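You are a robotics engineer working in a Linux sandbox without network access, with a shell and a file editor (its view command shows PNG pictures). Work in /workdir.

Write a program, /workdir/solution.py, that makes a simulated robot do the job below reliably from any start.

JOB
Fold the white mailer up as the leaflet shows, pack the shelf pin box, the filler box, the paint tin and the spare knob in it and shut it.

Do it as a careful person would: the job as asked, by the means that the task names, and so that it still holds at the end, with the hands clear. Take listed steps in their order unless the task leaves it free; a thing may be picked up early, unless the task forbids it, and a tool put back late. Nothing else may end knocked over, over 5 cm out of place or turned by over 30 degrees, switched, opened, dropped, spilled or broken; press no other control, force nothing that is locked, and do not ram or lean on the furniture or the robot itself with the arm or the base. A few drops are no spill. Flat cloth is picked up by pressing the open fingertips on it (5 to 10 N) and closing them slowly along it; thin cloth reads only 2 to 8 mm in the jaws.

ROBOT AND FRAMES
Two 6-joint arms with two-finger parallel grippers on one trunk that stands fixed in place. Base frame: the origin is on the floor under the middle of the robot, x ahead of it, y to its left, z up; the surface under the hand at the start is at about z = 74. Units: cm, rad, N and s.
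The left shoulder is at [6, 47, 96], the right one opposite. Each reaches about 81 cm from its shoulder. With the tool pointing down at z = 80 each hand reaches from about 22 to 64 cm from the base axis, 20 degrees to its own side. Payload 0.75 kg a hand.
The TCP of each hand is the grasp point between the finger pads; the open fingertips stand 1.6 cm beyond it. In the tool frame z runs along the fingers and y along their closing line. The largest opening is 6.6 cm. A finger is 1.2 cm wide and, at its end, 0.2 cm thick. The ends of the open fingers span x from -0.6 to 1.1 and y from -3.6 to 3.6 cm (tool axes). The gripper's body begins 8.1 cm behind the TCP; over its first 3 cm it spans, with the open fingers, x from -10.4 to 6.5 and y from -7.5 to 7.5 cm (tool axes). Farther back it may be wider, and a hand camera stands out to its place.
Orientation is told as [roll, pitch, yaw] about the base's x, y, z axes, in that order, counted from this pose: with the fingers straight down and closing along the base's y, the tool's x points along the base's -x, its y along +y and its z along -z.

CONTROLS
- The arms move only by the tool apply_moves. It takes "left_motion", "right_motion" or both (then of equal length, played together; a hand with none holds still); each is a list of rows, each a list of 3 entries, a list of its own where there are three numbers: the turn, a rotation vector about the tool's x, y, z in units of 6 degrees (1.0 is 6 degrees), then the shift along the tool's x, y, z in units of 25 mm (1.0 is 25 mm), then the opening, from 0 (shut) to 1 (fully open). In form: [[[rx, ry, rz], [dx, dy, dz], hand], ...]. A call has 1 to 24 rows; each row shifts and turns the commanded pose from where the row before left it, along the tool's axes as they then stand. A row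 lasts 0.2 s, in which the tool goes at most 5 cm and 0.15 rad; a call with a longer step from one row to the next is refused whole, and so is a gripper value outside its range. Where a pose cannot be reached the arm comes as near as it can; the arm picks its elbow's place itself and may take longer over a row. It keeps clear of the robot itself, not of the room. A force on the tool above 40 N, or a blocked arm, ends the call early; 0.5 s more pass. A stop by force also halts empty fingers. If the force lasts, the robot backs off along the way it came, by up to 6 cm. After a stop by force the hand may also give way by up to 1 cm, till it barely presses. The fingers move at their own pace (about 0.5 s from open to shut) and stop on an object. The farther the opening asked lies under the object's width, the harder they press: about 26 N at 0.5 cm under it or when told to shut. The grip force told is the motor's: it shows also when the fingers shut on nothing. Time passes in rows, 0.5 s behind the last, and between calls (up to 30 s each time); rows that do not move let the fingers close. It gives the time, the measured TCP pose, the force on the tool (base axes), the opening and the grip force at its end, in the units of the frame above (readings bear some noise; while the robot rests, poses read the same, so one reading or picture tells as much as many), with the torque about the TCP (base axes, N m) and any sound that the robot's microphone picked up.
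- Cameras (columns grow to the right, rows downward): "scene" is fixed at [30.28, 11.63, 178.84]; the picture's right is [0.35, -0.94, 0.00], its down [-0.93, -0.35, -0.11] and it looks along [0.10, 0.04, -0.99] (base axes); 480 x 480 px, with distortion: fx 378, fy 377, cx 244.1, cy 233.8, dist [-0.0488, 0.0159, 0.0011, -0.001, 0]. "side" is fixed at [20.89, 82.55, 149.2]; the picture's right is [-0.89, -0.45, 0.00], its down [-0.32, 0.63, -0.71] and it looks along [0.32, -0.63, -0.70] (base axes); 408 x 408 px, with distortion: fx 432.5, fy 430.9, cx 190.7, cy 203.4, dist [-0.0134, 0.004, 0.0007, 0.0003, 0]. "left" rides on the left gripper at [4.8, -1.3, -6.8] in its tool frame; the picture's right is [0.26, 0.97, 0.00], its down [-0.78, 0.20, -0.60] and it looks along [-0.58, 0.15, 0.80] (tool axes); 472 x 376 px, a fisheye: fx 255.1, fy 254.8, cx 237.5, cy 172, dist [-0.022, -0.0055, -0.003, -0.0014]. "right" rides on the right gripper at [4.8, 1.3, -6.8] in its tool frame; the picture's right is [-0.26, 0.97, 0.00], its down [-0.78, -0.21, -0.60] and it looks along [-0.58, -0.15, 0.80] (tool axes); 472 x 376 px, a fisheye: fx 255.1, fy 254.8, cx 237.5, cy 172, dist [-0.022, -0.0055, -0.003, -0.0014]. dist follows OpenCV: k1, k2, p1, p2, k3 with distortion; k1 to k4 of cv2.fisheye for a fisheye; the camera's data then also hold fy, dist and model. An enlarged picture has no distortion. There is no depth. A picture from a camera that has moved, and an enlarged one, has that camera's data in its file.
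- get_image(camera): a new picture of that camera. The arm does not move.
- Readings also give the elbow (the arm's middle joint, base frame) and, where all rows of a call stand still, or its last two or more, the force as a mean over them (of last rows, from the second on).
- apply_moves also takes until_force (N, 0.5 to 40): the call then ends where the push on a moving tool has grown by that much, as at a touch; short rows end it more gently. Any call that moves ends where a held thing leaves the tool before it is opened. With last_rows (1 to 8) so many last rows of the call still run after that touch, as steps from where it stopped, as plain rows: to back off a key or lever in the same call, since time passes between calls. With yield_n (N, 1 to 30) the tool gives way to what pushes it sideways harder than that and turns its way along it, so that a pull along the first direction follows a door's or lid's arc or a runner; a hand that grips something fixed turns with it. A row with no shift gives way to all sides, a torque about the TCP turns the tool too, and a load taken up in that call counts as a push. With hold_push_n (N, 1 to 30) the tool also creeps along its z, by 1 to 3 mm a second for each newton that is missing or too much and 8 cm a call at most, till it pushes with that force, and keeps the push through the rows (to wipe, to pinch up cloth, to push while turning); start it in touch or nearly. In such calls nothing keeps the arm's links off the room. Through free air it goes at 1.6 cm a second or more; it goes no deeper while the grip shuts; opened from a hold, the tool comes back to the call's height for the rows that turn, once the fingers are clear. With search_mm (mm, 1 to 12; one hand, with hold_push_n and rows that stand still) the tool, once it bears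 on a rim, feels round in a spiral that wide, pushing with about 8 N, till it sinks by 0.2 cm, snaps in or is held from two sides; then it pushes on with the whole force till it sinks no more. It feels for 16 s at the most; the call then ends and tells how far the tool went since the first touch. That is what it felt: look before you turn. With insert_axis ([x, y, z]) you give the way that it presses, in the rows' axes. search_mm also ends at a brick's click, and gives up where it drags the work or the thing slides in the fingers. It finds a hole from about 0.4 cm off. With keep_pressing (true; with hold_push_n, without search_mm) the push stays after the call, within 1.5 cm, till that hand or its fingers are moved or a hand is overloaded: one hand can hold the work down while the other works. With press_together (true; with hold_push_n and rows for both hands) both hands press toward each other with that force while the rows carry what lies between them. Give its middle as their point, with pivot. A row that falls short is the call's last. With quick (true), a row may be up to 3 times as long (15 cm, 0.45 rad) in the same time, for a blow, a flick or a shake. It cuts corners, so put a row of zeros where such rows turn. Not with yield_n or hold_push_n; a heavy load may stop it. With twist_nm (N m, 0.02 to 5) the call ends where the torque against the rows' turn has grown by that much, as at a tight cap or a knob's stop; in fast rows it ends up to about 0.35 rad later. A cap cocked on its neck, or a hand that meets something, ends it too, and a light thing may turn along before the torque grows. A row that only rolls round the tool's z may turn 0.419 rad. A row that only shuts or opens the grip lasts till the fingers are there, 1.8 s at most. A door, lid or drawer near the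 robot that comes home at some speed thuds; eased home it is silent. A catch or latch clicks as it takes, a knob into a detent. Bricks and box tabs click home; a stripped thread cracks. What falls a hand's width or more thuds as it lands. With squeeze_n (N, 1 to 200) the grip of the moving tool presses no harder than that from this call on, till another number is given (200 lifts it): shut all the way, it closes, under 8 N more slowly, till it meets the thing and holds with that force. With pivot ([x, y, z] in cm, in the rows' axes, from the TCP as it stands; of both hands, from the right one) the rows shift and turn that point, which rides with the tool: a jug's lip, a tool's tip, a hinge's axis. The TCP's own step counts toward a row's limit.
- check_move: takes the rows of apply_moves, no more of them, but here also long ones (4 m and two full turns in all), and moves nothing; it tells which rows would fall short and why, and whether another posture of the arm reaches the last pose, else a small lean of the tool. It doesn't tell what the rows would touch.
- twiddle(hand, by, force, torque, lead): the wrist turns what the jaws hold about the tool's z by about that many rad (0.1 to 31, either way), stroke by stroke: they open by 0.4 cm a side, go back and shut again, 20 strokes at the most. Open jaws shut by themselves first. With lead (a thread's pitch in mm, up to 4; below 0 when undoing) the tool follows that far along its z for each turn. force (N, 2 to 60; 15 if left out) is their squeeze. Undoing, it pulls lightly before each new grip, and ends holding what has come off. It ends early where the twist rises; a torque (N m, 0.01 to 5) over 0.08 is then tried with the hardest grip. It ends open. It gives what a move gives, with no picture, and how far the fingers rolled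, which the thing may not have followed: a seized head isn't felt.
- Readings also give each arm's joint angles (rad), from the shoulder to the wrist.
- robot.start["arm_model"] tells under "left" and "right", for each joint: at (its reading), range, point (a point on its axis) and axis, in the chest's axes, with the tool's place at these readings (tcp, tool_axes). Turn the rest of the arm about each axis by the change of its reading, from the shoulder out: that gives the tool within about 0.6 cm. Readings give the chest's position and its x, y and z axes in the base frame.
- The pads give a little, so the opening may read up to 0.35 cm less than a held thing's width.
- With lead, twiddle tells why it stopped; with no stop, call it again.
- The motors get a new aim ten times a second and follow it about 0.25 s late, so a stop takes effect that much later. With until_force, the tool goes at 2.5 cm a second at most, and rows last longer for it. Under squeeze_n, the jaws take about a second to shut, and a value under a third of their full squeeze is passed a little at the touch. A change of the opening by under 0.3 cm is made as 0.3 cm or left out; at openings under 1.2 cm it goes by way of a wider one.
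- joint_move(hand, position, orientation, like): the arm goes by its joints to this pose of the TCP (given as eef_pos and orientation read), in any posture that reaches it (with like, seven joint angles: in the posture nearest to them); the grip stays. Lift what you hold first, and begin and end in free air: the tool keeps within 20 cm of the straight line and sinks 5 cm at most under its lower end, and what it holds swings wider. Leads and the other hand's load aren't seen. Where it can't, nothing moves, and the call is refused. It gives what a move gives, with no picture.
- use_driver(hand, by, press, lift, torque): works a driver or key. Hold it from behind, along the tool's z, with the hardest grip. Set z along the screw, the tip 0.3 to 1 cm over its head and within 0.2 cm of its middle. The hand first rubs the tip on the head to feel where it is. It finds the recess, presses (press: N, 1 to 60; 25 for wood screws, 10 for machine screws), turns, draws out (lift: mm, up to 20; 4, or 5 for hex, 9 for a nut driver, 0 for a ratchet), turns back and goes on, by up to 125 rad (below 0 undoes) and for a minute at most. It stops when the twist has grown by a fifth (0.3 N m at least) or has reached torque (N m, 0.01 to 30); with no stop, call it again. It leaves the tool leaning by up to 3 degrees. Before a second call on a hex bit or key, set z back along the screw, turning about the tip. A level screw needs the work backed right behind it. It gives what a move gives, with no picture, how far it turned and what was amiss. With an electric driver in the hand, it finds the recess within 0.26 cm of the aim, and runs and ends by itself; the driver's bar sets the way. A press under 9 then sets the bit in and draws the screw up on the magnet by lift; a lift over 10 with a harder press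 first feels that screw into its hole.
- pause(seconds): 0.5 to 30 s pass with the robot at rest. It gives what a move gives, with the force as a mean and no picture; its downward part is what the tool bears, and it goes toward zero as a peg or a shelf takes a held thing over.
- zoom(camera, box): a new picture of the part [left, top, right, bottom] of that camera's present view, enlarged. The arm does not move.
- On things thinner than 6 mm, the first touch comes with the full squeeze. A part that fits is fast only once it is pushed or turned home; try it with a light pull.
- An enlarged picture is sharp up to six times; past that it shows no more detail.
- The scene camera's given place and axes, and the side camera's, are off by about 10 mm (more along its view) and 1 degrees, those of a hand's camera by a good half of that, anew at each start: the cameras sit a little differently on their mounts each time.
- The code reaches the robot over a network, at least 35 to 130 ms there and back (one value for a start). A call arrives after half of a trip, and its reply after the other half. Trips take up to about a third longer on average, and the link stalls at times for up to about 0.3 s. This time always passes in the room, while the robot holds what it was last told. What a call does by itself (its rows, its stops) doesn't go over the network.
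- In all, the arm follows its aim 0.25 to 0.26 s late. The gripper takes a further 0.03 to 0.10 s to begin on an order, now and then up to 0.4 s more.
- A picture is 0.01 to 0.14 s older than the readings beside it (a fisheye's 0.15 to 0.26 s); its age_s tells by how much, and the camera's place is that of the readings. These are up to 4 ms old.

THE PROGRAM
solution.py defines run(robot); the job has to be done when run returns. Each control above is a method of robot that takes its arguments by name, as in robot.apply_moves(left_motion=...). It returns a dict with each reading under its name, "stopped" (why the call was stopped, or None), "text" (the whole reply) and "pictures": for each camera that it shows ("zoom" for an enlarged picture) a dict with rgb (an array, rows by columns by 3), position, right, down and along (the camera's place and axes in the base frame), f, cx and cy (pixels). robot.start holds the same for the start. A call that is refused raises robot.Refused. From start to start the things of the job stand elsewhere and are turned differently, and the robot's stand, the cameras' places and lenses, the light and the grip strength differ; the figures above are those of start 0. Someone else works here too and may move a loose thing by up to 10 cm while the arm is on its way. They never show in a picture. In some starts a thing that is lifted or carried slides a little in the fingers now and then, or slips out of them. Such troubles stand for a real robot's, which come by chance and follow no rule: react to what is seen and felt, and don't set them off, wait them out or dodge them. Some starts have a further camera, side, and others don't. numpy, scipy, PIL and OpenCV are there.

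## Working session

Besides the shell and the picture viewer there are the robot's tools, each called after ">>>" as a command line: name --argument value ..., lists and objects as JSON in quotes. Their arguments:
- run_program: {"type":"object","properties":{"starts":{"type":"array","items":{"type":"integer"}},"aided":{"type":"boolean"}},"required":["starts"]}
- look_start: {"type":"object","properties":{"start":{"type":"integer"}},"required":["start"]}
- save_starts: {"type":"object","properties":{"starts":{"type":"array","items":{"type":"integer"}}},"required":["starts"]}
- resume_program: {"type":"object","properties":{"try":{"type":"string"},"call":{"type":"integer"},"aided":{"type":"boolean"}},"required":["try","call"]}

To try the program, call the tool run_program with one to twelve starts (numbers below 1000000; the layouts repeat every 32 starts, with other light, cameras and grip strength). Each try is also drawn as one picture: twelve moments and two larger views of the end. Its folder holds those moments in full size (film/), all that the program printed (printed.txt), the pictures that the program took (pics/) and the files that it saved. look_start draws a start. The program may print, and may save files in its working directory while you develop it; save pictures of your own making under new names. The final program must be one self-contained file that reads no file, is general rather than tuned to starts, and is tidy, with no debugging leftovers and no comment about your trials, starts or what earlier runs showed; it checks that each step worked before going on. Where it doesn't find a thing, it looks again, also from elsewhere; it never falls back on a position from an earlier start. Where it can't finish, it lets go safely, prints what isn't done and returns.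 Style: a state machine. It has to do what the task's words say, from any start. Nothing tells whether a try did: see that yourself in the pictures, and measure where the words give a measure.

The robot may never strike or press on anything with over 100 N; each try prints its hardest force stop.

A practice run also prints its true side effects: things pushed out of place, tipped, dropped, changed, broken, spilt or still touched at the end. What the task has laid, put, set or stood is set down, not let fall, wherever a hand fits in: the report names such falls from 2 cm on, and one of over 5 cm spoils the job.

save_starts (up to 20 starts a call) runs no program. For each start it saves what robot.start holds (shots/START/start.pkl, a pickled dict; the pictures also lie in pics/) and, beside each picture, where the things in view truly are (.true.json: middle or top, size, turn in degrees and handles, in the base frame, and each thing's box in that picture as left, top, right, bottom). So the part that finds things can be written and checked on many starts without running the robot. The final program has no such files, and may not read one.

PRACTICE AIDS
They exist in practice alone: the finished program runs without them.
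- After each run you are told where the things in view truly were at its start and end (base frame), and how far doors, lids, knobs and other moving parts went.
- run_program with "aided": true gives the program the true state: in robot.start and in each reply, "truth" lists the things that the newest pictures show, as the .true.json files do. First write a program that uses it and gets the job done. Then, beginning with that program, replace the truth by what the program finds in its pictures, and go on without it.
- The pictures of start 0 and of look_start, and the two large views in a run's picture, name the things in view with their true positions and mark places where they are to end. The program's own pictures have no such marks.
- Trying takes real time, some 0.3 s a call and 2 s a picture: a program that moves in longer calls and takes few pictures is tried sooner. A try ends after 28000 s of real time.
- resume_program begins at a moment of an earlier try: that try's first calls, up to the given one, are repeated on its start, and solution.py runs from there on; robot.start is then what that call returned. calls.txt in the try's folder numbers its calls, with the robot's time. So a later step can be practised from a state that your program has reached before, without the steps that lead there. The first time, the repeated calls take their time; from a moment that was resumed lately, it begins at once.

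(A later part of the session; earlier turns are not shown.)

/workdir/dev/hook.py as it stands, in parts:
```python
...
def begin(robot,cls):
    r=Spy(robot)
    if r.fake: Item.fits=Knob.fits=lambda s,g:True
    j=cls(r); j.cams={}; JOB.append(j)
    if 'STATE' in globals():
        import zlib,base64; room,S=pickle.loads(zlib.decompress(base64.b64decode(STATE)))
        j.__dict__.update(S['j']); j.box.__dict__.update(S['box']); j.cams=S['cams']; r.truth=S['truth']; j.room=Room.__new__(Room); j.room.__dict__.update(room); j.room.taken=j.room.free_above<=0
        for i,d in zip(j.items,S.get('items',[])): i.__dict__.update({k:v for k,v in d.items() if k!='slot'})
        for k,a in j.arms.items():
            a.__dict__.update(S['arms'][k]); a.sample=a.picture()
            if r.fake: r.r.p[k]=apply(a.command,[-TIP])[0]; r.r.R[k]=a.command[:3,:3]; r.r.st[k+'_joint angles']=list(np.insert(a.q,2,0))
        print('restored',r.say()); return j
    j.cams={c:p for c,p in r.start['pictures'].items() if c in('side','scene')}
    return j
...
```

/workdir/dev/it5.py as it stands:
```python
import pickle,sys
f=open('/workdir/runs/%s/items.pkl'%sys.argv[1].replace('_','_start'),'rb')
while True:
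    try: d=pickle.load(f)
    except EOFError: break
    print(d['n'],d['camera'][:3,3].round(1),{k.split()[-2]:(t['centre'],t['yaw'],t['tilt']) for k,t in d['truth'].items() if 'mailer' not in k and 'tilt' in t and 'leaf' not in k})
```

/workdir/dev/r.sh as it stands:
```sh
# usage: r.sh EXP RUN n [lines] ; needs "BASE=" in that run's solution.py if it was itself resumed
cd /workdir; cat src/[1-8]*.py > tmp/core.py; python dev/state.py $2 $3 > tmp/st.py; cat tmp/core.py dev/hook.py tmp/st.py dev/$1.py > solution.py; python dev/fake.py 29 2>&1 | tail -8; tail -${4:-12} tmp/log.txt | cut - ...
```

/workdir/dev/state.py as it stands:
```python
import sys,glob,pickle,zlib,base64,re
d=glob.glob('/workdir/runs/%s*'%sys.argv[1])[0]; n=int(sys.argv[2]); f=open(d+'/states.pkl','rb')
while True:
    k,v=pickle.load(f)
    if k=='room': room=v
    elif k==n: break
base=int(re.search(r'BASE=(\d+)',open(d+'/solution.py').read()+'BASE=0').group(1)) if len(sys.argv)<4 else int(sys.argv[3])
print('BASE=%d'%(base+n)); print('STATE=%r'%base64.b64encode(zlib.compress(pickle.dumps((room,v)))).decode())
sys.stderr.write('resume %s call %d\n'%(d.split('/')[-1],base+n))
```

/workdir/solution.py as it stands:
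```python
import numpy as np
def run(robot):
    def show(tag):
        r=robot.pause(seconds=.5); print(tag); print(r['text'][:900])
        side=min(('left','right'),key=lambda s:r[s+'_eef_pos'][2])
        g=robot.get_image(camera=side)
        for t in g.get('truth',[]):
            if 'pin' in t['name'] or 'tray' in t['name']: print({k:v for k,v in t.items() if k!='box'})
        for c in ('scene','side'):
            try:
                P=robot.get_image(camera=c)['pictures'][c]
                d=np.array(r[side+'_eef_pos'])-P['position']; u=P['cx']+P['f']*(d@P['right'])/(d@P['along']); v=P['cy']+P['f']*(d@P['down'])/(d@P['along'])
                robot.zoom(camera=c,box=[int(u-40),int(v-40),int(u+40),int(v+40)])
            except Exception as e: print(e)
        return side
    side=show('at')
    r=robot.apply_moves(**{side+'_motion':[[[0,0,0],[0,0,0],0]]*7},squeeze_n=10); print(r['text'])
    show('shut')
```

```bash
cd /workdir && cut -c1-170 runs/097_start124/log.txt; python dev/it5.py 097_124 | cut -c1-300
```

```text
restored TRUE [39.1, 21.5, 74.1] -87 
STATE pack_things t=863 n=4 cpu=0 wall=4
  look11l  0.70/180 est [39.5 21.5] -86  TRUE [39.1, 21.5, 74.1] -87 
  items15r  | shelf pin box NONE
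  items18r  | shelf pin box NONE
  items21r  | shelf pin box NONE
  items26l  | shelf pin box NONE
  items29l  | pin e0.35 [ 0.6 -0.8 -0.1]
STATE pack_things t=899 n=29 cpu=3 wall=34
drag by front to [ 44.  32. -70.]
 stroke front {} w1 m0.35
  look33l  0.60/44 est [39.3 21.3] -87  TRUE [39.1, 21.5, 74.1] -87 
  look40l  0.60/45 est [43.4 32.3] -70  TRUE [43.3, 32.2, 74.1] -69 
STATE pack_things t=917 n=40 cpu=6 wall=55
  items45l  | shelf pin box NONE
STATE pack_things t=927 n=45 cpu=6 wall=63
  items50r  | pin e0.27 [-0.6  1.1 -0.1]
STATE pack_things t=939 n=50 cpu=7 wall=71
  items54l  | shelf pin box NONE
STATE pack_things t=949 n=54 cpu=7 wall=79
  items58r  | shelf pin box NONE
  items61r  | shelf pin box NONE
  items64r  | shelf pin box NONE
  items68l  | shelf pin box NONE
  items71l  | shelf pin box NONE
  items75r  | shelf pin box NONE
  items78r  | shelf pin box NONE
  items81r  | shelf pin box NONE
  items85l  | shelf pin box NONE
  items90l  | shelf pin box NONE
  items96l  | shelf pin box NONE
  items99l  | shelf pin box NONE
  items103r  | shelf pin box NONE
  items106r  | shelf pin box NONE
  items109r  | shelf pin box NONE
Trouble while packing the things: the shelf pin box is not in sight
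   at seek < pack < pack_things < step Trouble
  trouble@110 gap 6.59 Fz 3 TRUE [43.3, 32.2, 74.1] -69 
STATE pack_things t=1030 n=110 cpu=13 wall=143
  look114l  0.70/163 est [43.6 32.3] -70  TRUE [43.3, 32.2, 74.1] -69 
  items118r  | shelf pin box NONE
  items121r  | shelf pin box NONE
  items124r  | shelf pin box NONE
  items128l  | shelf pin box NONE
  items131l  | shelf pin box NONE
  items135r  | shelf pin box NONE
  items138r  | shelf pin box NONE
  items141r  | shelf pin box NONE
  items145l  | shelf pin box NONE
  items150l  | shelf pin box NONE
  items153l  | shelf pin box NONE
  items156l  | shelf pin box NONE
  items160r  | shelf pin box NONE
  items163r  | shelf pin box NONE
  items166r  | shelf pin box NONE
Trouble while packing the things: the shelf pin box is not in sight
   at seek < pack < pack_things < step Trouble
  trouble@167 gap 6.59 Fz 4 TRUE [43.3, 32.2, 74.1] -69 
STATE pack_things t=1118 n=167 cpu=19 wall=214
  look171l  0.72/174 est [43.7 32.4] -69  TRUE [43.3, 32.2, 74.1] -69 
  items175r  | shelf pin box NONE
  items178r  | shelf pin box NONE
  items181r  | shelf pin box NONE
  items185l  | shelf pin box NONE
  items188l  | shelf pin box NONE
  items192r  | shelf pin box NONE
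  items195r  | shelf pin box NONE
  items198r  | shelf pin box NONE
  items202l  | shelf pin box NONE
  items206l  | shelf pin box NONE
  items209l  | shelf pin box NONE
  items212l  | shelf pin box NONE
  items216r  | shelf pin box NONE
  items219r  | shelf pin box NONE
  items222r  | pin e0.30 [-1.4  1.6  0. ]
STATE pack_things t=1200 n=222 cpu=25 wall=282
drag by front to [ 44.  38. -70.]
 stroke front {} w1 m0.56
  look227l  0.62/75 est [43.6 32.2] -69  TRUE [43.3, 32.2, 74.1] -69 
  look234l  0.65/78 est [43.9 37.9] -70  TRUE [43.7, 37.9, 74.1] -70 
STATE pack_things t=1222 n=234 cpu=27 wall=308
  items239r  | shelf pin box NONE
  items242r  | shelf pin box NONE
  items245r  | shelf pin box NONE
  items249l  | shelf pin box NONE
  items252l  | shelf pin box NONE
  items256r  | shelf pin box NONE
  items259r  | shelf pin box NONE
  items262r  | shelf pin box NONE
  items266l  | shelf pin box NONE
  items269l  | shelf pin box NONE
  items272l  | shelf pin box NONE
  items275l  | shelf pin box NONE
  items279r  | shelf pin box NONE
  items282r  | shelf pin box NONE
  items285r  | shelf pin box NONE
Trouble while packing the things: the shelf pin box is not in sight
   at seek < pack < pack_things < step Trouble
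  trouble@286 gap 6.59 Fz 3 TRUE [43.7, 37.9, 74.1] -70 
STATE pack_things t=1296 n=286 cpu=32 wall=372
  look290l  0.73/181 est [44.  37.9] -69  TRUE [43.7, 37.9, 74.1] -70 
  items294r  | shelf pin box NONE
  items297r  | shelf pin box NONE
  items300r  | shelf pin box NONE
  items304l  | shelf pin box NONE
  items307l  | shelf pin box NONE
  items311r  | shelf pin box NONE
  items314r  | shelf pin box NONE
  items317r  | shelf pin box NONE
  items321l  | shelf pin box NONE
  items325l  | shelf pin box NONE
  items328l  | shelf pin box NONE
  items331l  | shelf pin box NONE
  items335r  | shelf pin box NONE
  items338r  | shelf pin box NONE
  items341r  | shelf pin box NONE
Trouble while packing the things: the shelf pin box is not in sight
   at seek < pack < pack_things < step Trouble
  trouble@342 gap 6.59 Fz -4 TRUE [43.7, 37.9, 74.1] -70 
STATE pack_things t=1373 n=342 cpu=38 wall=437
  look346l  0.72/203 est [44.  37.7] -70  TRUE [43.7, 37.9, 74.1] -70 
  items350r  | shelf pin box NONE
  items353r  | shelf pin box NONE
  items356r  | shelf pin box NONE
  items360l  | shelf pin box NONE
  items363l  | shelf pin box NONE
  items367r  | shelf pin box NONE
  items370r  | shelf pin box NONE
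  items373r  | shelf pin box NONE
  items377l  | shelf pin box NONE
  items380l  | shelf pin box NONE
  items383l  | shelf pin box NONE
  items386l  | shelf pin box NONE
  items391r  | shelf pin box NONE
  items394r  | shelf pin box NONE
  items397r  | shelf pin box NONE
Trouble while packing the things: the shelf pin box is not in sight
   at seek < pack < pack_things < step Trouble
  trouble@398 gap 6.59 Fz 3 TRUE [43.7, 37.9, 74.1] -70 
STATE pack_things t=1450 n=398 cpu=44 wall=502
  look404l  0.76/153 est [43.9 38.1] -70  TRUE [43.7, 37.9, 74.1] -70 
  items408r  | pin e0.33 [ 1.5  0.3 -0.1]
STATE pack_things t=1468 n=408 cpu=46 wall=516
drag by front to [ 44.  38. -70.]
 stroke front {} w1 m0.45
  look413l  0.63/27 est [43.9 38. ] -70  TRUE [43.7, 37.9, 74.1] -70 
  look420l  0.65/42 est [43.5 38. ] -69  TRUE [43.4, 38.0, 74.1] -69 
STATE pack_things t=1488 n=420 cpu=48 wall=541
  items425r  | pin e0.29 [ 1.   0.5 -0.1]
STATE pack_things t=1498 n=425 cpu=48 wall=548
Giving up after too many tries (shelf pin box). Not done: packing the things; folding the lid's wings; folding the tuck flap; shutting the lid; pressing the sides home.
  end@427 gap 6.59 Fz -4 TRUE [43.4, 38.0, 74.1] -69 
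END t=1501 cpu=48 wall=550
15 [ 44.7  -8.6 104.8] {'pin': ([41.6, 4.1, 77.0], 90.0, 90), 'spare': ([38.2, 21.3, 75.4], -15.0, 0), 'blue': ([40.2, -3.9, 74.7], -54.0, 0), 'filler': ([39.0, 25.8, 75.2], -178.0, 0), 'paint': ([41.3, 22.2, 75.4], 39.0, 0)}
18 [ 39.6  -1.6 103.4] {'pin': ([41.6, 4.1, 77.0], 90.0, 90), 'spare': ([38.2, 21.3, 75.4], -15.0, 0), 'blue': ([40.2, -3.9, 74.7], -54.0, 0), 'filler': ([39.0, 25.8, 75.2], -178.0, 0), 'paint': ([41.3, 22.2, 75.4], 39.0, 0)}
21 [ 48.3   2.3 107.6] {'pin': ([41.6, 4.1, 77.0], 90.0, 90), 'spare': ([38.2, 21.3, 75.4], -15.0, 0), 'blue': ([40.2, -3.9, 74.7], -54.0, 0), 'filler': ([39.0, 25.8, 75.2], -178.0, 0), 'paint': ([41.3, 22.2, 75.4], 39.0, 0)}
26 [ 36.2  13.5 103.6] {'pin': ([41.6, 4.1, 77.0], 90.0, 90), 'spare': ([38.2, 21.3, 75.4], -15.0, 0), 'filler': ([39.0, 25.8, 75.2], -178.0, 0), 'paint': ([41.3, 22.2, 75.4], 39.0, 0)}
29 [ 38.5  11.6 107.1] {'pin': ([41.6, 4.1, 77.0], 90.0, 90), 'spare': ([38.2, 21.3, 75.4], -15.0, 0), 'filler': ([39.0, 25.8, 75.2], -178.0, 0), 'paint': ([41.3, 22.2, 75.4], 39.0, 0)}
45 [42.8  5.6 91.4] {'pin': ([41.6, 4.1, 77.0], 90.0, 90), 'spare': ([42.6, 31.7, 75.4], 3.0, 0), 'blue': ([40.2, -3.9, 74.7], -54.0, 0), 'filler': ([41.9, 36.3, 75.2], -160.0, 0), 'paint': ([45.3, 33.5, 75.4], 57.0, 0)}
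50 [ 52.3 -12.4 101.2] {'pin': ([41.6, 4.1, 77.0], 90.0, 90), 'spare': ([42.6, 31.7, 75.4], 3.0, 0), 'blue': ([40.2, -3.9, 74.7], -54.0, 0), 'filler': ([41.9, 36.3, 75.2], -160.0, 0), 'paint': ([45.3, 33.5, 75.4], 57.0, 0)}
54 [44.1  6.  91.1] {'pin': ([41.6, 4.1, 77.0], 90.0, 90), 'spare': ([42.6, 31.7, 75.4], 3.0, 0), 'blue': ([40.2, -3.9, 74.7], -54.0, 0), 'filler': ([41.9, 36.3, 75.2], -160.0, 0), 'paint': ([45.3, 33.5, 75.4], 57.0, 0)}
58 [ 42.4  -5.4 101.6] {'pin': ([41.6, 4.1, 77.0], 90.0, 90), 'spare': ([42.6, 31.7, 75.4], 3.0, 0), 'blue': ([40.2, -3.9, 74.7], -54.0, 0), 'filler': ([41.9, 36.3, 75.2], -160.0, 0), 'paint': ([45.3, 33.5, 75.4], 57.0, 0)}
61 [ 43.3  -6.4 107.1] {'pin': ([41.6, 4.1, 77.0], 90.0, 90), 'spare': ([42.6, 31.7, 75.4], 3.0, 0), 'blue': ([40.2, -3.9, 74.7], -54.0, 0), 'filler': ([41.9, 36.3, 75.2], -160.0, 0), 'paint': ([45.3, 33.5, 75.4], 57.0, 0)}
64 [ 54.6  -3.  105. ] {'pin': ([41.6, 4.1, 77.0], 90.0, 90), 'spare': ([42.6, 31.7, 75.4], 3.0, 0), 'blue': ([40.2, -3.9, 74.7], -54.0, 0), 'filler': ([41.9, 36.3, 75.2], -160.0, 0), 'paint': ([45.3, 33.5, 75.4], 57.0, 0)}
68 [ 34.6  19.8 105. ] {'pin': ([41.6, 4.1, 77.0], 90.0, 90), 'spare': ([42.6, 31.7, 75.4], 3.0, 0), 'filler': ([41.9, 36.3, 75.2], -160.0, 0), 'paint': ([45.3, 33.5, 75.4], 57.0, 0)}
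71 [ 33.4  15.2 105.2] {'pin': ([41.6, 4.1, 77.0], 90.0, 90), 'spare': ([42.6, 31.7, 75.4], 3.0, 0), 'blue': ([40.2, -3.9, 74.7], -54.0, 0), 'filler': ([41.9, 36.3, 75.2], -160.0, 0), 'paint': ([45.3, 33.5, 75.4], 57.0, 0)}
75 [ 32.7  -3.4 102. ] {'pin': ([41.6, 4.1, 77.0], 90.0, 90), 'spare': ([42.6, 31.7, 75.4], 3.0, 0), 'blue': ([40.2, -3.9, 74.7], -54.0, 0), 'filler': ([41.9, 36.3, 75.2], -160.0, 0), 'paint': ([45.3, 33.5, 75.4], 57.0, 0)}
78 [ 35.4  -5.1 106.1] {'pin': ([41.6, 4.1, 77.0], 90.0, 90), 'spare': ([42.6, 31.7, 75.4], 3.0, 0), 'blue': ([40.2, -3.9, 74.7], -54.0, 0), 'filler': ([41.9, 36.3, 75.2], -160.0, 0), 'paint': ([45.3, 33.5, 75.4], 57.0, 0)}
81 [ 48.7  -3.3 106.4] {'pin': ([41.6, 4.1, 77.0], 90.0, 90), 'spare': ([42.6, 31.7, 75.4], 3.0, 0), 'blue': ([40.2, -3.9, 74.7], -54.0, 0), 'filler': ([41.9, 36.3, 75.2], -160.0, 0), 'paint': ([45.3, 33.5, 75.4], 57.0, 0)}
85 [ 34.6  33.7 105.8] {'pin': ([41.6, 4.1, 77.0], 90.0, 90), 'spare': ([42.6, 31.7, 75.4], 3.0, 0), 'filler': ([41.9, 36.3, 75.2], -160.0, 0), 'paint': ([45.3, 33.5, 75.4], 57.0, 0)}
90 [ 59.3  26.  104.7] {'pin': ([41.6, 4.1, 77.0], 90.0, 90), 'spare': ([42.6, 31.7, 75.4], 3.0, 0), 'filler': ([41.9, 36.3, 75.2], -160.0, 0), 'paint': ([45.3, 33.5, 75.4], 57.0, 0)}
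96 [ 41.6  27.9 103.6] {'pin': ([41.6, 4.1, 77.0], 90.0, 90), 'spare': ([42.6, 31.7, 75.4], 3.0, 0), 'filler': ([41.9, 36.3, 75.2], -160.0, 0), 'paint': ([45.3, 33.5, 75.4], 57.0, 0)}
99 [ 23.6  12.7 103.3] {'pin': ([41.6, 4.1, 77.0], 90.0, 90), 'spare': ([42.6, 31.7, 75.4], 3.0, 0), 'blue': ([40.2, -3.9, 74.7], -54.0, 0), 'filler': ([41.9, 36.3, 75.2], -160.0, 0), 'paint': ([45.3, 33.5, 75.4], 57.0, 0)}
103 [ 27.   -7.7 105.1] {'pin': ([41.6, 4.1, 77.0], 90.0, 90), 'spare': ([42.6, 31.7, 75.4], 3.0, 0), 'blue': ([40.2, -3.9, 74.7], -54.0, 0), 'filler': ([41.9, 36.3, 75.2], -160.0, 0), 'paint': ([45.3, 33.5, 75.4], 57.0, 0)}
106 [ 39.5 -15.2 105.2] {'pin': ([41.6, 4.1, 77.0], 90.0, 90), 'spare': ([42.6, 31.7, 75.4], 3.0, 0), 'blue': ([40.2, -3.9, 74.7], -54.0, 0), 'filler': ([41.9, 36.3, 75.2], -160.0, 0), 'paint': ([45.3, 33.5, 75.4], 57.0, 0)}
109 [ 51.1  -9.2 105.5] {'pin': ([41.6, 4.1, 77.0], 90.0, 90), 'spare': ([42.6, 31.7, 75.4], 3.0, 0), 'blue': ([40.2, -3.9, 74.7], -54.0, 0), 'filler': ([41.9, 36.3, 75.2], -160.0, 0), 'paint': ([45.3, 33.5, 75.4], 57.0, 0)}
118 [ 37.1  -6.5 103.6] {'pin': ([41.6, 4.1, 77.0], 90.0, 90), 'spare': ([42.6, 31.7, 75.4], 3.0, 0), 'blue': ([40.2, -3.9, 74.7], -54.0, 0), 'filler': ([41.9, 36.3, 75.2], -160.0, 0), 'paint': ([45.3, 33.5, 75.4], 57.0, 0)}
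121 [ 36.1  -4.4 104.7] {'pin': ([41.6, 4.1, 77.0], 90.0, 90), 'spare': ([42.6, 31.7, 75.4], 3.0, 0), 'blue': ([40.2, -3.9, 74.7], -54.0, 0), 'filler': ([41.9, 36.3, 75.2], -160.0, 0), 'paint': ([45.3, 33.5, 75.4], 57.0, 0)}
124 [ 47.9  -2.3 101.8] {'pin': ([41.6, 4.1, 77.0], 90.0, 90), 'spare': ([42.6, 31.7, 75.4], 3.0, 0), 'blue': ([40.2, -3.9, 74.7], -54.0, 0), 'filler': ([41.9, 36.3, 75.2], -160.0, 0), 'paint': ([45.3, 33.5, 75.4], 57.0, 0)}
128 [ 45.1  17.3 102.8] {'pin': ([41.6, 4.1, 77.0], 90.0, 90), 'spare': ([42.6, 31.7, 75.4], 3.0, 0), 'filler': ([41.9, 36.3, 75.2], -160.0, 0), 'paint': ([45.3, 33.5, 75.4], 57.0, 0)}
131 [ 35.   13.7 106.1] {'pin': ([41.6, 4.1, 77.0], 90.0, 90), 'spare': ([42.6, 31.7, 75.4], 3.0, 0), 'blue': ([40.2, -3.9, 74.7], -54.0, 0), 'filler': ([41.9, 36.3, 75.2], -160.0, 0), 'paint': ([45.3, 33.5, 75.4], 57.0, 0)}
135 [ 22.9  -7.  102.4] {'pin': ([41.6, 4.1, 77.0], 90.0, 90), 'spare': ([42.6, 31.7, 75.4], 3.0, 0), 'blue': ([40.2, -3.9, 74.7], -54.0, 0), 'filler': ([41.9, 36.3, 75.2], -160.0, 0), 'paint': ([45.3, 33.5, 75.4], 57.0, 0)}
138 [ 32.9  -4.5 104.7] {'pin': ([41.6, 4.1, 77.0], 90.0, 90), 'spare': ([42.6, 31.7, 75.4], 3.0, 0), 'blue': ([40.2, -3.9, 74.7], -54.0, 0), 'filler': ([41.9, 36.3, 75.2], -160.0, 0), 'paint': ([45.3, 33.5, 75.4], 57.0, 0)}
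141 [ 45.5  -7.4 104.6] {'pin': ([41.6, 4.1, 77.0], 90.0, 90), 'spare': ([42.6, 31.7, 75.4], 3.0, 0), 'blue': ([40.2, -3.9, 74.7], -54.0, 0), 'filler': ([41.9, 36.3, 75.2], -160.0, 0), 'paint': ([45.3, 33.5, 75.4], 57.0, 0)}
145 [ 36.3  34.1 102.2] {'pin': ([41.6, 4.1, 77.0], 90.0, 90), 'spare': ([42.6, 31.7, 75.4], 3.0, 0), 'filler': ([41.9, 36.3, 75.2], -160.0, 0), 'paint': ([45.3, 33.5, 75.4], 57.0, 0)}
150 [ 55.8  18.  105.1] {'pin': ([41.6, 4.1, 77.0], 90.0, 90), 'spare': ([42.6, 31.7, 75.4], 3.0, 0), 'filler': ([41.9, 36.3, 75.2], -160.0, 0), 'paint': ([45.3, 33.5, 75.4], 57.0, 0)}
153 [ 42.2  26.9 107.3] {'pin': ([41.6, 4.1, 77.0], 90.0, 90), 'spare': ([42.6, 31.7, 75.4], 3.0, 0), 'filler': ([41.9, 36.3, 75.2], -160.0, 0), 'paint': ([45.3, 33.5, 75.4], 57.0, 0)}
156 [ 26.   18.1 105.6] {'pin': ([41.6, 4.1, 77.0], 90.0, 90), 'spare': ([42.6, 31.7, 75.4], 3.0, 0), 'blue': ([40.2, -3.9, 74.7], -54.0, 0), 'filler': ([41.9, 36.3, 75.2], -160.0, 0), 'paint': ([45.3, 33.5, 75.4], 57.0, 0)}
160 [ 26.9  -7.6 105.2] {'pin': ([41.6, 4.1, 77.0], 90.0, 90), 'spare': ([42.6, 31.7, 75.4], 3.0, 0), 'blue': ([40.2, -3.9, 74.7], -54.0, 0), 'filler': ([41.9, 36.3, 75.2], -160.0, 0), 'paint': ([45.3, 33.5, 75.4], 57.0, 0)}
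163 [ 45.6 -14.6 104.8] {'pin': ([41.6, 4.1, 77.0], 90.0, 90), 'spare': ([42.6, 31.7, 75.4], 3.0, 0), 'blue': ([40.2, -3.9, 74.7], -54.0, 0), 'filler': ([41.9, 36.3, 75.2], -160.0, 0), 'paint': ([45.3, 33.5, 75.4], 57.0, 0)}
166 [ 53.3  -5.  104.8] {'pin': ([41.6, 4.1, 77.0], 90.0, 90), 'spare': ([42.6, 31.7, 75.4], 3.0, 0), 'blue': ([40.2, -3.9, 74.7], -54.0, 0), 'filler': ([41.9, 36.3, 75.2], -160.0, 0), 'paint': ([45.3, 33.5, 75.4], 57.0, 0)}
175 [ 39.1  -4.8 101.1] {'pin': ([41.6, 4.1, 77.0], 90.0, 90), 'spare': ([42.6, 31.7, 75.4], 3.0, 0), 'blue': ([40.2, -3.9, 74.7], -54.0, 0), 'filler': ([41.9, 36.3, 75.2], -160.0, 0), 'paint': ([45.3, 33.5, 75.4], 57.0, 0)}
178 [ 44.4  -3.2 103.1] {'pin': ([41.6, 4.1, 77.0], 90.0, 90), 'spare': ([42.6, 31.7, 75.4], 3.0, 0), 'blue': ([40.2, -3.9, 74.7], -54.0, 0), 'filler': ([41.9, 36.3, 75.2], -160.0, 0), 'paint': ([45.3, 33.5, 75.4], 57.0, 0)}
181 [ 47.3   3.  103. ] {'pin': ([41.6, 4.1, 77.0], 90.0, 90), 'spare': ([42.6, 31.7, 75.4], 3.0, 0), 'blue': ([40.2, -3.9, 74.7], -54.0, 0), 'filler': ([41.9, 36.3, 75.2], -160.0, 0), 'paint': ([45.3, 33.5, 75.4], 57.0, 0)}
185 [ 42.2  22.5 105.4] {'pin': ([41.6, 4.1, 77.0], 90.0, 90), 'spare': ([42.6, 31.7, 75.4], 3.0, 0), 'filler': ([41.9, 36.3, 75.2], -160.0, 0), 'paint': ([45.3, 33.5, 75.4], 57.0, 0)}
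188 [ 35.9  15.1 103.5] {'pin': ([41.6, 4.1, 77.0], 90.0, 90), 'spare': ([42.6, 31.7, 75.4], 3.0, 0), 'filler': ([41.9, 36.3, 75.2], -160.0, 0), 'paint': ([45.3, 33.5, 75.4], 57.0, 0)}
192 [ 30.   -2.1 106.2] {'pin': ([41.6, 4.1, 77.0], 90.0, 90), 'spare': ([42.6, 31.7, 75.4], 3.0, 0), 'blue': ([40.2, -3.9, 74.7], -54.0, 0), 'filler': ([41.9, 36.3, 75.2], -160.0, 0), 'paint': ([45.3, 33.5, 75.4], 57.0, 0)}
195 [ 34.6  -5.  106.8] {'pin': ([41.6, 4.1, 77.0], 90.0, 90), 'spare': ([42.6, 31.7, 75.4], 3.0, 0), 'blue': ([40.2, -3.9, 74.7], -54.0, 0), 'filler': ([41.9, 36.3, 75.2], -160.0, 0), 'paint': ([45.3, 33.5, 75.4], 57.0, 0)}
198 [ 44.6  -6.4 106. ] {'pin': ([41.6, 4.1, 77.0], 90.0, 90), 'spare': ([42.6, 31.7, 75.4], 3.0, 0), 'blue': ([40.2, -3.9, 74.7], -54.0, 0), 'filler': ([41.9, 36.3, 75.2], -160.0, 0), 'paint': ([45.3, 33.5, 75.4], 57.0, 0)}
202 [ 35.2  36.2 104.4] {'pin': ([41.6, 4.1, 77.0], 90.0, 90), 'spare': ([42.6, 31.7, 75.4], 3.0, 0), 'filler': ([41.9, 36.3, 75.2], -160.0, 0), 'paint': ([45.3, 33.5, 75.4], 57.0, 0)}
206 [ 56.7  20.4 106.3] {'pin': ([41.6, 4.1, 77.0], 90.0, 90), 'spare': ([42.6, 31.7, 75.4], 3.0, 0), 'filler': ([41.9, 36.3, 75.2], -160.0, 0), 'paint': ([45.3, 33.5, 75.4], 57.0, 0)}
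209 [ 40.7  29.5 106.6] {'pin': ([41.6, 4.1, 77.0], 90.0, 90), 'spare': ([42.6, 31.7, 75.4], 3.0, 0), 'filler': ([41.9, 36.3, 75.2], -160.0, 0), 'paint': ([45.3, 33.5, 75.4], 57.0, 0)}
212 [ 25.2  19.2 104. ] {'pin': ([41.6, 4.1, 77.0], 90.0, 90), 'spare': ([42.6, 31.7, 75.4], 3.0, 0), 'filler': ([41.9, 36.3, 75.2], -160.0, 0), 'paint': ([45.3, 33.5, 75.4], 57.0, 0)}
216 [ 28.1 -21.5 103.2] {'pin': ([41.6, 4.1, 77.0], 90.0, 90), 'spare': ([42.6, 31.7, 75.4], 3.0, 0), 'blue': ([40.2, -3.9, 74.7], -54.0, 0), 'filler': ([41.9, 36.3, 75.2], -160.0, 0), 'paint': ([45.3, 33.5, 75.4], 57.0, 0)}
219 [ 38.2 -22.9 104.8] {'pin': ([41.6, 4.1, 77.0], 90.0, 90), 'spare': ([42.6, 31.7, 75.4], 3.0, 0), 'blue': ([40.2, -3.9, 74.7], -54.0, 0), 'filler': ([41.9, 36.3, 75.2], -160.0, 0), 'paint': ([45.3, 33.5, 75.4], 57.0, 0)}
222 [ 59.6 -16.  103.2] {'pin': ([41.6, 4.1, 77.0], 90.0, 90), 'spare': ([42.6, 31.7, 75.4], 3.0, 0), 'blue': ([40.2, -3.9, 74.7], -54.0, 0), 'filler': ([41.9, 36.3, 75.2], -160.0, 0), 'paint': ([45.3, 33.5, 75.4], 57.0, 0)}
239 [ 30.6   0.3 102. ] {'pin': ([41.6, 4.1, 77.0], 90.0, 90), 'spare': ([42.9, 37.4, 75.4], 2.0, 0), 'blue': ([40.2, -3.9, 74.7], -54.0, 0), 'filler': ([42.4, 42.0, 75.2], -161.0, 0), 'paint': ([45.7, 39.2, 75.4], 56.0, 0)}
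242 [ 39.2  -7.5 103.6] {'pin': ([41.6, 4.1, 77.0], 90.0, 90), 'spare': ([42.9, 37.4, 75.4], 2.0, 0), 'blue': ([40.2, -3.9, 74.7], -54.0, 0), 'filler': ([42.4, 42.0, 75.2], -161.0, 0), 'paint': ([45.7, 39.2, 75.4], 56.0, 0)}
245 [ 44.2  -0.2 101.8] {'pin': ([41.6, 4.1, 77.0], 90.0, 90), 'spare': ([42.9, 37.4, 75.4], 2.0, 0), 'blue': ([40.2, -3.9, 74.7], -54.0, 0), 'filler': ([42.4, 42.0, 75.2], -161.0, 0), 'paint': ([45.7, 39.2, 75.4], 56.0, 0)}
249 [ 49.2  29.3 104.8] {'pin': ([41.6, 4.1, 77.0], 90.0, 90), 'spare': ([42.9, 37.4, 75.4], 2.0, 0), 'filler': ([42.4, 42.0, 75.2], -161.0, 0), 'paint': ([45.7, 39.2, 75.4], 56.0, 0)}
252 [ 37.6  15.2 107.1] {'pin': ([41.6, 4.1, 77.0], 90.0, 90), 'spare': ([42.9, 37.4, 75.4], 2.0, 0), 'blue': ([40.2, -3.9, 74.7], -54.0, 0), 'filler': ([42.4, 42.0, 75.2], -161.0, 0), 'paint': ([45.7, 39.2, 75.4], 56.0, 0)}
256 [ 25.5  -6.8 104.5] {'pin': ([41.6, 4.1, 77.0], 90.0, 90), 'spare': ([42.9, 37.4, 75.4], 2.0, 0), 'blue': ([40.2, -3.9, 74.7], -54.0, 0), 'filler': ([42.4, 42.0, 75.2], -161.0, 0), 'paint': ([45.7, 39.2, 75.4], 56.0, 0)}
259 [ 31.8  -4.2 104.2] {'pin': ([41.6, 4.1, 77.0], 90.0, 90), 'spare': ([42.9, 37.4, 75.4], 2.0, 0), 'blue': ([40.2, -3.9, 74.7], -54.0, 0), 'filler': ([42.4, 42.0, 75.2], -161.0, 0), 'paint': ([45.7, 39.2, 75.4], 56.0, 0)}
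262 [ 44.7  -7.3 105.4] {'pin': ([41.6, 4.1, 77.0], 90.0, 90), 'spare': ([42.9, 37.4, 75.4], 2.0, 0), 'blue': ([40.2, -3.9, 74.7], -54.0, 0), 'filler': ([42.4, 42.0, 75.2], -161.0, 0), 'paint': ([45.7, 39.2, 75.4], 56.0, 0)}
266 [ 34.7  43.  104.9] {'pin': ([41.6, 4.1, 77.0], 90.0, 90), 'spare': ([42.9, 37.4, 75.4], 2.0, 0), 'filler': ([42.4, 42.0, 75.2], -161.0, 0), 'paint': ([45.7, 39.2, 75.4], 56.0, 0)}
269 [ 50.4  16.6 102. ] {'pin': ([41.6, 4.1, 77.0], 90.0, 90), 'spare': ([42.9, 37.4, 75.4], 2.0, 0), 'blue': ([40.2, -3.9, 74.7], -54.0, 0), 'filler': ([42.4, 42.0, 75.2], -161.0, 0), 'paint': ([45.7, 39.2, 75.4], 56.0, 0)}
272 [ 43.2  28.3 104.8] {'pin': ([41.6, 4.1, 77.0], 90.0, 90), 'spare': ([42.9, 37.4, 75.4], 2.0, 0), 'filler': ([42.4, 42.0, 75.2], -161.0, 0), 'paint': ([45.7, 39.2, 75.4], 56.0, 0)}
275 [ 26.9  11.2 104.6] {'pin': ([41.6, 4.1, 77.0], 90.0, 90), 'spare': ([42.9, 37.4, 75.4], 2.0, 0), 'blue': ([40.2, -3.9, 74.7], -54.0, 0), 'filler': ([42.4, 42.0, 75.2], -161.0, 0), 'paint': ([45.7, 39.2, 75.4], 56.0, 0)}
279 [ 24.7 -14.4 105.7] {'pin': ([41.6, 4.1, 77.0], 90.0, 90), 'spare': ([42.9, 37.4, 75.4], 2.0, 0), 'blue': ([40.2, -3.9, 74.7], -54.0, 0), 'filler': ([42.4, 42.0, 75.2], -161.0, 0), 'paint': ([45.7, 39.2, 75.4], 56.0, 0)}
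282 [ 34.4 -15.9 107.6] {'pin': ([41.6, 4.1, 77.0], 90.0, 90), 'spare': ([42.9, 37.4, 75.4], 2.0, 0), 'blue': ([40.2, -3.9, 74.7], -54.0, 0), 'filler': ([42.4, 42.0, 75.2], -161.0, 0), 'paint': ([45.7, 39.2, 75.4], 56.0, 0)}
285 [ 52.  -11.1 106.3] {'pin': ([41.6, 4.1, 77.0], 90.0, 90), 'spare': ([42.9, 37.4, 75.4], 2.0, 0), 'blue': ([40.2, -3.9, 74.7], -54.0, 0), 'filler': ([42.4, 42.0, 75.2], -161.0, 0), 'paint': ([45.7, 39.2, 75.4], 56.0, 0)}
294 [ 39.5  -5.5 105. ] {'pin': ([41.6, 4.1, 77.0], 90.0, 90), 'spare': ([42.9, 37.4, 75.4], 2.0, 0), 'blue': ([40.2, -3.9, 74.7], -54.0, 0), 'filler': ([42.4, 42.0, 75.2], -161.0, 0), 'paint': ([45.7, 39.2, 75.4], 56.0, 0)}
297 [ 37.   -5.  105.3] {'pin': ([41.6, 4.1, 77.0], 90.0, 90), 'spare': ([42.9, 37.4, 75.4], 2.0, 0), 'blue': ([40.2, -3.9, 74.7], -54.0, 0), 'filler': ([42.4, 42.0, 75.2], -161.0, 0), 'paint': ([45.7, 39.2, 75.4], 56.0, 0)}
300 [ 42.2   1.  105.1] {'pin': ([41.6, 4.1, 77.0], 90.0, 90), 'spare': ([42.9, 37.4, 75.4], 2.0, 0), 'blue': ([40.2, -3.9, 74.7], -54.0, 0), 'filler': ([42.4, 42.0, 75.2], -161.0, 0), 'paint': ([45.7, 39.2, 75.4], 56.0, 0)}
304 [ 32.2  15.1 104.5] {'pin': ([41.6, 4.1, 77.0], 90.0, 90), 'spare': ([42.9, 37.4, 75.4], 2.0, 0), 'blue': ([40.2, -3.9, 74.7], -54.0, 0), 'filler': ([42.4, 42.0, 75.2], -161.0, 0), 'paint': ([45.7, 39.2, 75.4], 56.0, 0)}
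307 [ 33.5  15.6 104.6] {'pin': ([41.6, 4.1, 77.0], 90.0, 90), 'spare': ([42.9, 37.4, 75.4], 2.0, 0), 'blue': ([40.2, -3.9, 74.7], -54.0, 0), 'filler': ([42.4, 42.0, 75.2], -161.0, 0), 'paint': ([45.7, 39.2, 75.4], 56.0, 0)}
311 [ 25.9  -3.4 106.1] {'pin': ([41.6, 4.1, 77.0], 90.0, 90), 'spare': ([42.9, 37.4, 75.4], 2.0, 0), 'blue': ([40.2, -3.9, 74.7], -54.0, 0), 'filler': ([42.4, 42.0, 75.2], -161.0, 0), 'paint': ([45.7, 39.2, 75.4], 56.0, 0)}
314 [ 29.3  -2.4 105.8] {'pin': ([41.6, 4.1, 77.0], 90.0, 90), 'spare': ([42.9, 37.4, 75.4], 2.0, 0), 'blue': ([40.2, -3.9, 74.7], -54.0, 0), 'filler': ([42.4, 42.0, 75.2], -161.0, 0), 'paint': ([45.7, 39.2, 75.4], 56.0, 0)}
317 [ 47.  -11.3 104.6] {'pin': ([41.6, 4.1, 77.0], 90.0, 90), 'spare': ([42.9, 37.4, 75.4], 2.0, 0), 'blue': ([40.2, -3.9, 74.7], -54.0, 0), 'filler': ([42.4, 42.0, 75.2], -161.0, 0), 'paint': ([45.7, 39.2, 75.4], 56.0, 0)}
321 [ 37.8  37.6 103.4] {'pin': ([41.6, 4.1, 77.0], 90.0, 90), 'spare': ([42.9, 37.4, 75.4], 2.0, 0), 'filler': ([42.4, 42.0, 75.2], -161.0, 0), 'paint': ([45.7, 39.2, 75.4], 56.0, 0)}
325 [ 56.5  20.5 105.4] {'pin': ([41.6, 4.1, 77.0], 90.0, 90), 'spare': ([42.9, 37.4, 75.4], 2.0, 0), 'filler': ([42.4, 42.0, 75.2], -161.0, 0), 'paint': ([45.7, 39.2, 75.4], 56.0, 0)}
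328 [ 39.5  23.3 106.6] {'pin': ([41.6, 4.1, 77.0], 90.0, 90), 'spare': ([42.9, 37.4, 75.4], 2.0, 0), 'filler': ([42.4, 42.0, 75.2], -161.0, 0), 'paint': ([45.7, 39.2, 75.4], 56.0, 0)}
331 [ 24.6  24.9 105.8] {'pin': ([41.6, 4.1, 77.0], 90.0, 90), 'spare': ([42.9, 37.4, 75.4], 2.0, 0), 'filler': ([42.4, 42.0, 75.2], -161.0, 0), 'paint': ([45.7, 39.2, 75.4], 56.0, 0)}
335 [ 21.3 -15.3 105.2] {'pin': ([41.6, 4.1, 77.0], 90.0, 90), 'spare': ([42.9, 37.4, 75.4], 2.0, 0), 'blue': ([40.2, -3.9, 74.7], -54.0, 0), 'filler': ([42.4, 42.0, 75.2], -161.0, 0), 'paint': ([45.7, 39.2, 75.4], 56.0, 0)}
338 [ 32.  -18.3 102.9] {'pin': ([41.6, 4.1, 77.0], 90.0, 90), 'spare': ([42.9, 37.4, 75.4], 2.0, 0), 'blue': ([40.2, -3.9, 74.7], -54.0, 0), 'filler': ([42.4, 42.0, 75.2], -161.0, 0), 'paint': ([45.7, 39.2, 75.4], 56.0, 0)}
341 [ 50.6 -10.8 102.7] {'pin': ([41.6, 4.1, 77.0], 90.0, 90), 'spare': ([42.9, 37.4, 75.4], 2.0, 0), 'blue': ([40.2, -3.9, 74.7], -54.0, 0), 'filler': ([42.4, 42.0, 75.2], -161.0, 0), 'paint': ([45.7, 39.2, 75.4], 56.0, 0)}
350 [ 40.3  -2.5 101.8] {'pin': ([41.6, 4.1, 77.0], 90.0, 90), 'spare': ([42.9, 37.4, 75.4], 2.0, 0), 'blue': ([40.2, -3.9, 74.7], -54.0, 0), 'filler': ([42.4, 42.0, 75.2], -161.0, 0), 'paint': ([45.7, 39.2, 75.4], 56.0, 0)}
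353 [ 40.8  -2.1 104.5] {'pin': ([41.6, 4.1, 77.0], 90.0, 90), 'spare': ([42.9, 37.4, 75.4], 2.0, 0), 'blue': ([40.2, -3.9, 74.7], -54.0, 0), 'filler': ([42.4, 42.0, 75.2], -161.0, 0), 'paint': ([45.7, 39.2, 75.4], 56.0, 0)}
356 [ 45.2   1.1 104.7] {'pin': ([41.6, 4.1, 77.0], 90.0, 90), 'spare': ([42.9, 37.4, 75.4], 2.0, 0), 'blue': ([40.2, -3.9, 74.7], -54.0, 0), 'filler': ([42.4, 42.0, 75.2], -161.0, 0), 'paint': ([45.7, 39.2, 75.4], 56.0, 0)}
360 [ 45.3  19.1 103.5] {'pin': ([41.6, 4.1, 77.0], 90.0, 90), 'spare': ([42.9, 37.4, 75.4], 2.0, 0), 'blue': ([40.2, -3.9, 74.7], -54.0, 0), 'filler': ([42.4, 42.0, 75.2], -161.0, 0), 'paint': ([45.7, 39.2, 75.4], 56.0, 0)}
363 [ 32.9  15.3 106. ] {'pin': ([41.6, 4.1, 77.0], 90.0, 90), 'spare': ([42.9, 37.4, 75.4], 2.0, 0), 'blue': ([40.2, -3.9, 74.7], -54.0, 0), 'filler': ([42.4, 42.0, 75.2], -161.0, 0), 'paint': ([45.7, 39.2, 75.4], 56.0, 0)}
367 [ 29.1  -1.4 105.7] {'pin': ([41.6, 4.1, 77.0], 90.0, 90), 'spare': ([42.9, 37.4, 75.4], 2.0, 0), 'blue': ([40.2, -3.9, 74.7], -54.0, 0), 'filler': ([42.4, 42.0, 75.2], -161.0, 0), 'paint': ([45.7, 39.2, 75.4], 56.0, 0)}
370 [ 35.5  -1.7 104.5] {'pin': ([41.6, 4.1, 77.0], 90.0, 90), 'spare': ([42.9, 37.4, 75.4], 2.0, 0), 'blue': ([40.2, -3.9, 74.7], -54.0, 0), 'filler': ([42.4, 42.0, 75.2], -161.0, 0), 'paint': ([45.7, 39.2, 75.4], 56.0, 0)}
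373 [ 45.3  -2.7 103.7] {'pin': ([41.6, 4.1, 77.0], 90.0, 90), 'spare': ([42.9, 37.4, 75.4], 2.0, 0), 'blue': ([40.2, -3.9, 74.7], -54.0, 0), 'filler': ([42.4, 42.0, 75.2], -161.0, 0), 'paint': ([45.7, 39.2, 75.4], 56.0, 0)}
377 [ 37.8  34.9 105.7] {'pin': ([41.6, 4.1, 77.0], 90.0, 90), 'spare': ([42.9, 37.4, 75.4], 2.0, 0), 'filler': ([42.4, 42.0, 75.2], -161.0, 0), 'paint': ([45.7, 39.2, 75.4], 56.0, 0)}
380 [ 54.3  14.7 103.2] {'pin': ([41.6, 4.1, 77.0], 90.0, 90), 'spare': ([42.9, 37.4, 75.4], 2.0, 0), 'blue': ([40.2, -3.9, 74.7], -54.0, 0), 'filler': ([42.4, 42.0, 75.2], -161.0, 0), 'paint': ([45.7, 39.2, 75.4], 56.0, 0)}
383 [ 38.6  28.2 104.8] {'pin': ([41.6, 4.1, 77.0], 90.0, 90), 'spare': ([42.9, 37.4, 75.4], 2.0, 0), 'filler': ([42.4, 42.0, 75.2], -161.0, 0), 'paint': ([45.7, 39.2, 75.4], 56.0, 0)}
386 [ 24.5  17.9 104.5] {'pin': ([41.6, 4.1, 77.0], 90.0, 90), 'spare': ([42.9, 37.4, 75.4], 2.0, 0), 'blue': ([40.2, -3.9, 74.7], -54.0, 0), 'filler': ([42.4, 42.0, 75.2], -161.0, 0), 'paint': ([45.7, 39.2, 75.4], 56.0, 0)}
391 [ 23.3 -15.2 104.1] {'pin': ([41.6, 4.1, 77.0], 90.0, 90), 'spare': ([42.9, 37.4, 75.4], 2.0, 0), 'blue': ([40.2, -3.9, 74.7], -54.0, 0), 'filler': ([42.4, 42.0, 75.2], -161.0, 0), 'paint': ([45.7, 39.2, 75.4], 56.0, 0)}
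394 [ 42.4 -20.5 106.4] {'pin': ([41.6, 4.1, 77.0], 90.0, 90), 'spare': ([42.9, 37.4, 75.4], 2.0, 0), 'blue': ([40.2, -3.9, 74.7], -54.0, 0), 'filler': ([42.4, 42.0, 75.2], -161.0, 0), 'paint': ([45.7, 39.2, 75.4], 56.0, 0)}
397 [ 58.8 -13.9 103.7] {'pin': ([41.6, 4.1, 77.0], 90.0, 90), 'spare': ([42.9, 37.4, 75.4], 2.0, 0), 'blue': ([40.2, -3.9, 74.7], -54.0, 0), 'filler': ([42.4, 42.0, 75.2], -161.0, 0), 'paint': ([45.7, 39.2, 75.4], 56.0, 0)}
408 [ 30.   -2.5 104.9] {'pin': ([41.6, 4.1, 77.0], 90.0, 90), 'spare': ([42.9, 37.4, 75.4], 2.0, 0), 'blue': ([40.2, -3.9, 74.7], -54.0, 0), 'filler': ([42.4, 42.0, 75.2], -161.0, 0), 'paint': ([45.7, 39.2, 75.4], 56.0, 0)}
425 [ 36.6  -4.7 105.6] {'pin': ([41.6, 4.1, 77.0], 90.0, 90), 'spare': ([42.9, 37.6, 75.4], 2.0, 0), 'blue': ([40.2, -3.9, 74.7], -54.0, 0), 'filler': ([42.2, 42.1, 75.2], -160.0, 0), 'paint': ([45.6, 39.4, 75.4], 57.0, 0)}
```

```bash
cd /workdir && sed -i "s/if k!='slot'})/if k not in('slot','sizes')})/" dev/hook.py && export OMP_NUM_THREADS=1; sh dev/r.sh e10 095_start124 497 1
```

```text
FAKE ok 37 calls 41.200000000000045
END t=41 cpu=2 wall=1resume 095_start124 call 497
```

>>> resume_program --try "095_start124" --call 495 --aided true

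```text
start 124: the program ran to its end; ended at 982 s after 69 calls; force stops 0; side effects: none; picture: runs/098_start124/film.png
truly, at the start (base frame, cm): white mailer middle [38.7, 35.4, 74.1], turned -70.0 degrees; shelf pin box middle [42.0, 3.0, 75.4], turned -50.0 degrees; white mailer inside top [39.1, 35.5, 74.3], turned -70.0 degrees; filler box middle [45.9, -3.7, 75.3], turned 33.0 degrees; paint tin middle [34.2, -2.6, 75.5], turned -54.0 degrees; spare knob middle [38.3, -8.9, 75.5], turned -54.0 degrees; white mailer front wall middle [30.9, 32.6, 74.1], turned to 0.0 degrees (shut 90.0, open 0.0); white mailer left front ear middle [27.4, 42.9, 74.1], turned to -0.0 degrees (shut 90.0, open 0.0); white mailer right front ear middle [34.7, 22.4, 74.1], turned to -0.0 degrees (shut 90.0, open 0.0); white mailer left outer wall middle [34.8, 46.5, 74.1], turned to -0.0 degrees (shut 90.0, open 0.0); white mailer right outer wall middle [42.7, 24.3, 74.1], turned to -0.0 degrees (shut 90.0, open 0.0); white mailer back wall middle [46.5, 38.2, 74.1], turned to -0.0 degrees (shut 90.0, open 0.0); white mailer left wall top middle [33.7, 49.5, 74.1], turned to 0.0 degrees (shut 90.0, open 0.0); white mailer left back ear middle [42.7, 48.4, 74.1], turned to 0.0 degrees (shut 90.0, open 0.0); white mailer right wall top middle [43.7, 21.3, 74.1], turned to 0.0 degrees (shut 90.0, open 0.0); white mailer left inner wall middle [32.6, 52.5, 74.1], turned to 0.0 degrees (shut 90.0, open 0.0)
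truly, at the end (base frame, cm): white mailer middle [43.6, 32.4, 74.1], turned -69.0 degrees; shelf pin box middle [45.3, 28.9, 75.3], turned -157.0 degrees; white mailer inside top [44.0, 32.5, 74.3], turned -69.0 degrees; filler box middle [42.2, 36.4, 75.2], turned -160.0 degrees; paint tin middle [45.6, 33.8, 75.4], turned 53.0 degrees; spare knob middle [42.4, 32.7, 75.4], turned 2.0 degrees; white mailer lid middle [48.7, 34.3, 85.2], turned to -0.7 degrees (shut 90.0, open 0.0); white mailer right wall top middle [46.6, 24.4, 79.9], turned to 93.7 degrees (shut 90.0, open 0.0); white mailer right lid wing middle [52.1, 25.1, 85.3], turned to 1.2 degrees (shut 90.0, open 0.0); white mailer right inner wall middle [46.5, 24.7, 77.1], turned to 85.6 degrees (shut 90.0, open 0.0); white mailer right outer wall middle [46.8, 24.1, 77.1], turned to 89.5 degrees (shut 90.0, open 0.0); white mailer tuck flap middle [48.7, 34.3, 93.0], turned to 0.0 degrees (shut 90.0, open 0.0); white mailer back wall middle [48.6, 34.3, 77.1], turned to 90.1 degrees (shut 90.0, open 0.0); white mailer right front ear middle [43.8, 23.3, 76.9], turned to 89.5 degrees (shut 90.0, open 0.0); white mailer front wall middle [38.5, 30.4, 77.0], turned to 89.4 degrees (shut 90.0, open 0.0); white mailer left wall top middle [40.6, 40.3, 80.0], turned to 80.9 degrees (shut 90.0, open 0.0)
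truly, parts that move: white mailer front wall turns from 90 (shut) to 0 (open) degrees: 0 at the start, 0 to 89.5 on the way, 89.4 at the end; white mailer left front ear turns from 90 (shut) to 0 (open) degrees: -0 at the start, -0 to 89.5 on the way, 89.5 at the end; white mailer right front ear turns from 90 (shut) to 0 (open) degrees: -0 at the start, -0 to 89.5 on the way, 89.5 at the end; white mailer left outer wall turns from 90 (shut) to 0 (open) degrees: -0 at the start, -0 to 89.6 on the way, 89.6 at the end; white mailer right outer wall turns from 90 (shut) to 0 (open) degrees: -0 at the start, -0 to 89.5 on the way, 89.5 at the end; white mailer back wall turns from 90 (shut) to 0 (open) degrees: -0 at the start, -0 to 90.2 on the way, 90.1 at the end; white mailer left wall top turns from 90 (shut) to 0 (open) degrees: 0 at the start, 0 to 80.9 on the way, 80.9 at the end; white mailer left back ear turns from 90 (shut) to 0 (open) degrees: 0 at the start, 0 to 89.5 on the way, 89.5 at the end
```

```bash
cd /workdir && cut -c1-130 runs/098_start124/log.txt | head -40
```

```text
restored TRUE [39.1, 21.5, 74.1] -87 
STATE pack_things t=863 n=4 cpu=0 wall=4
  look11l  0.71/183 est [39.5 21.5] -86  TRUE [39.1, 21.5, 74.1] -87 
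  items15r  | pin e0.30 [ 0.3 -0.3 -0. ] LYING
STATE pack_things t=882 n=15 cpu=2 wall=19
STATE pack_things t=894 n=19 cpu=2 wall=27
  items22r  | pin e0.22 [ 0.5 -0.1  0. ] LYING
STATE pack_things t=899 n=22 cpu=2 wall=31
STATE pack_things t=910 n=26 cpu=3 wall=40
  items29r  | pin e0.28 [ 0.6  0.1 -0.1] LYING
STATE pack_things t=914 n=29 cpu=3 wall=43
STATE pack_things t=924 n=33 cpu=3 wall=51
  items36r  | pin e0.14 [ 0.2  0.1 -0. ]
STATE pack_things t=930 n=36 cpu=4 wall=55
drag by front to [ 44.  32. -70.]
 stroke front {} w1 m0.35
  look42l  0.61/40 est [39.3 21.3] -87  TRUE [39.1, 21.5, 74.1] -87 
  look49l  0.57/44 est [43.8 32.3] -70  TRUE [43.6, 32.4, 74.1] -69 
STATE pack_things t=954 n=49 cpu=5 wall=80
  items53l  | pin e0.07 [ 0.8 -0.3  0. ]
  taken@58 gap 3.62 Fz 9 TRUE [43.6, 32.4, 74.1] -69 
  look63l  0.74/174 est [43.9 32.4] -69  TRUE [43.6, 32.4, 74.1] -69 
  put@67 gap 4.43 Fz -2 TRUE [43.6, 32.4, 74.1] -69 
STATE pack_things t=982 n=68 cpu=6 wall=108
STATE fold_wings t=982 n=68 cpu=6 wall=108
  end@69 gap 4.43 Fz -5 TRUE [43.6, 32.4, 74.1] -69 
END t=982 cpu=7 wall=108
```

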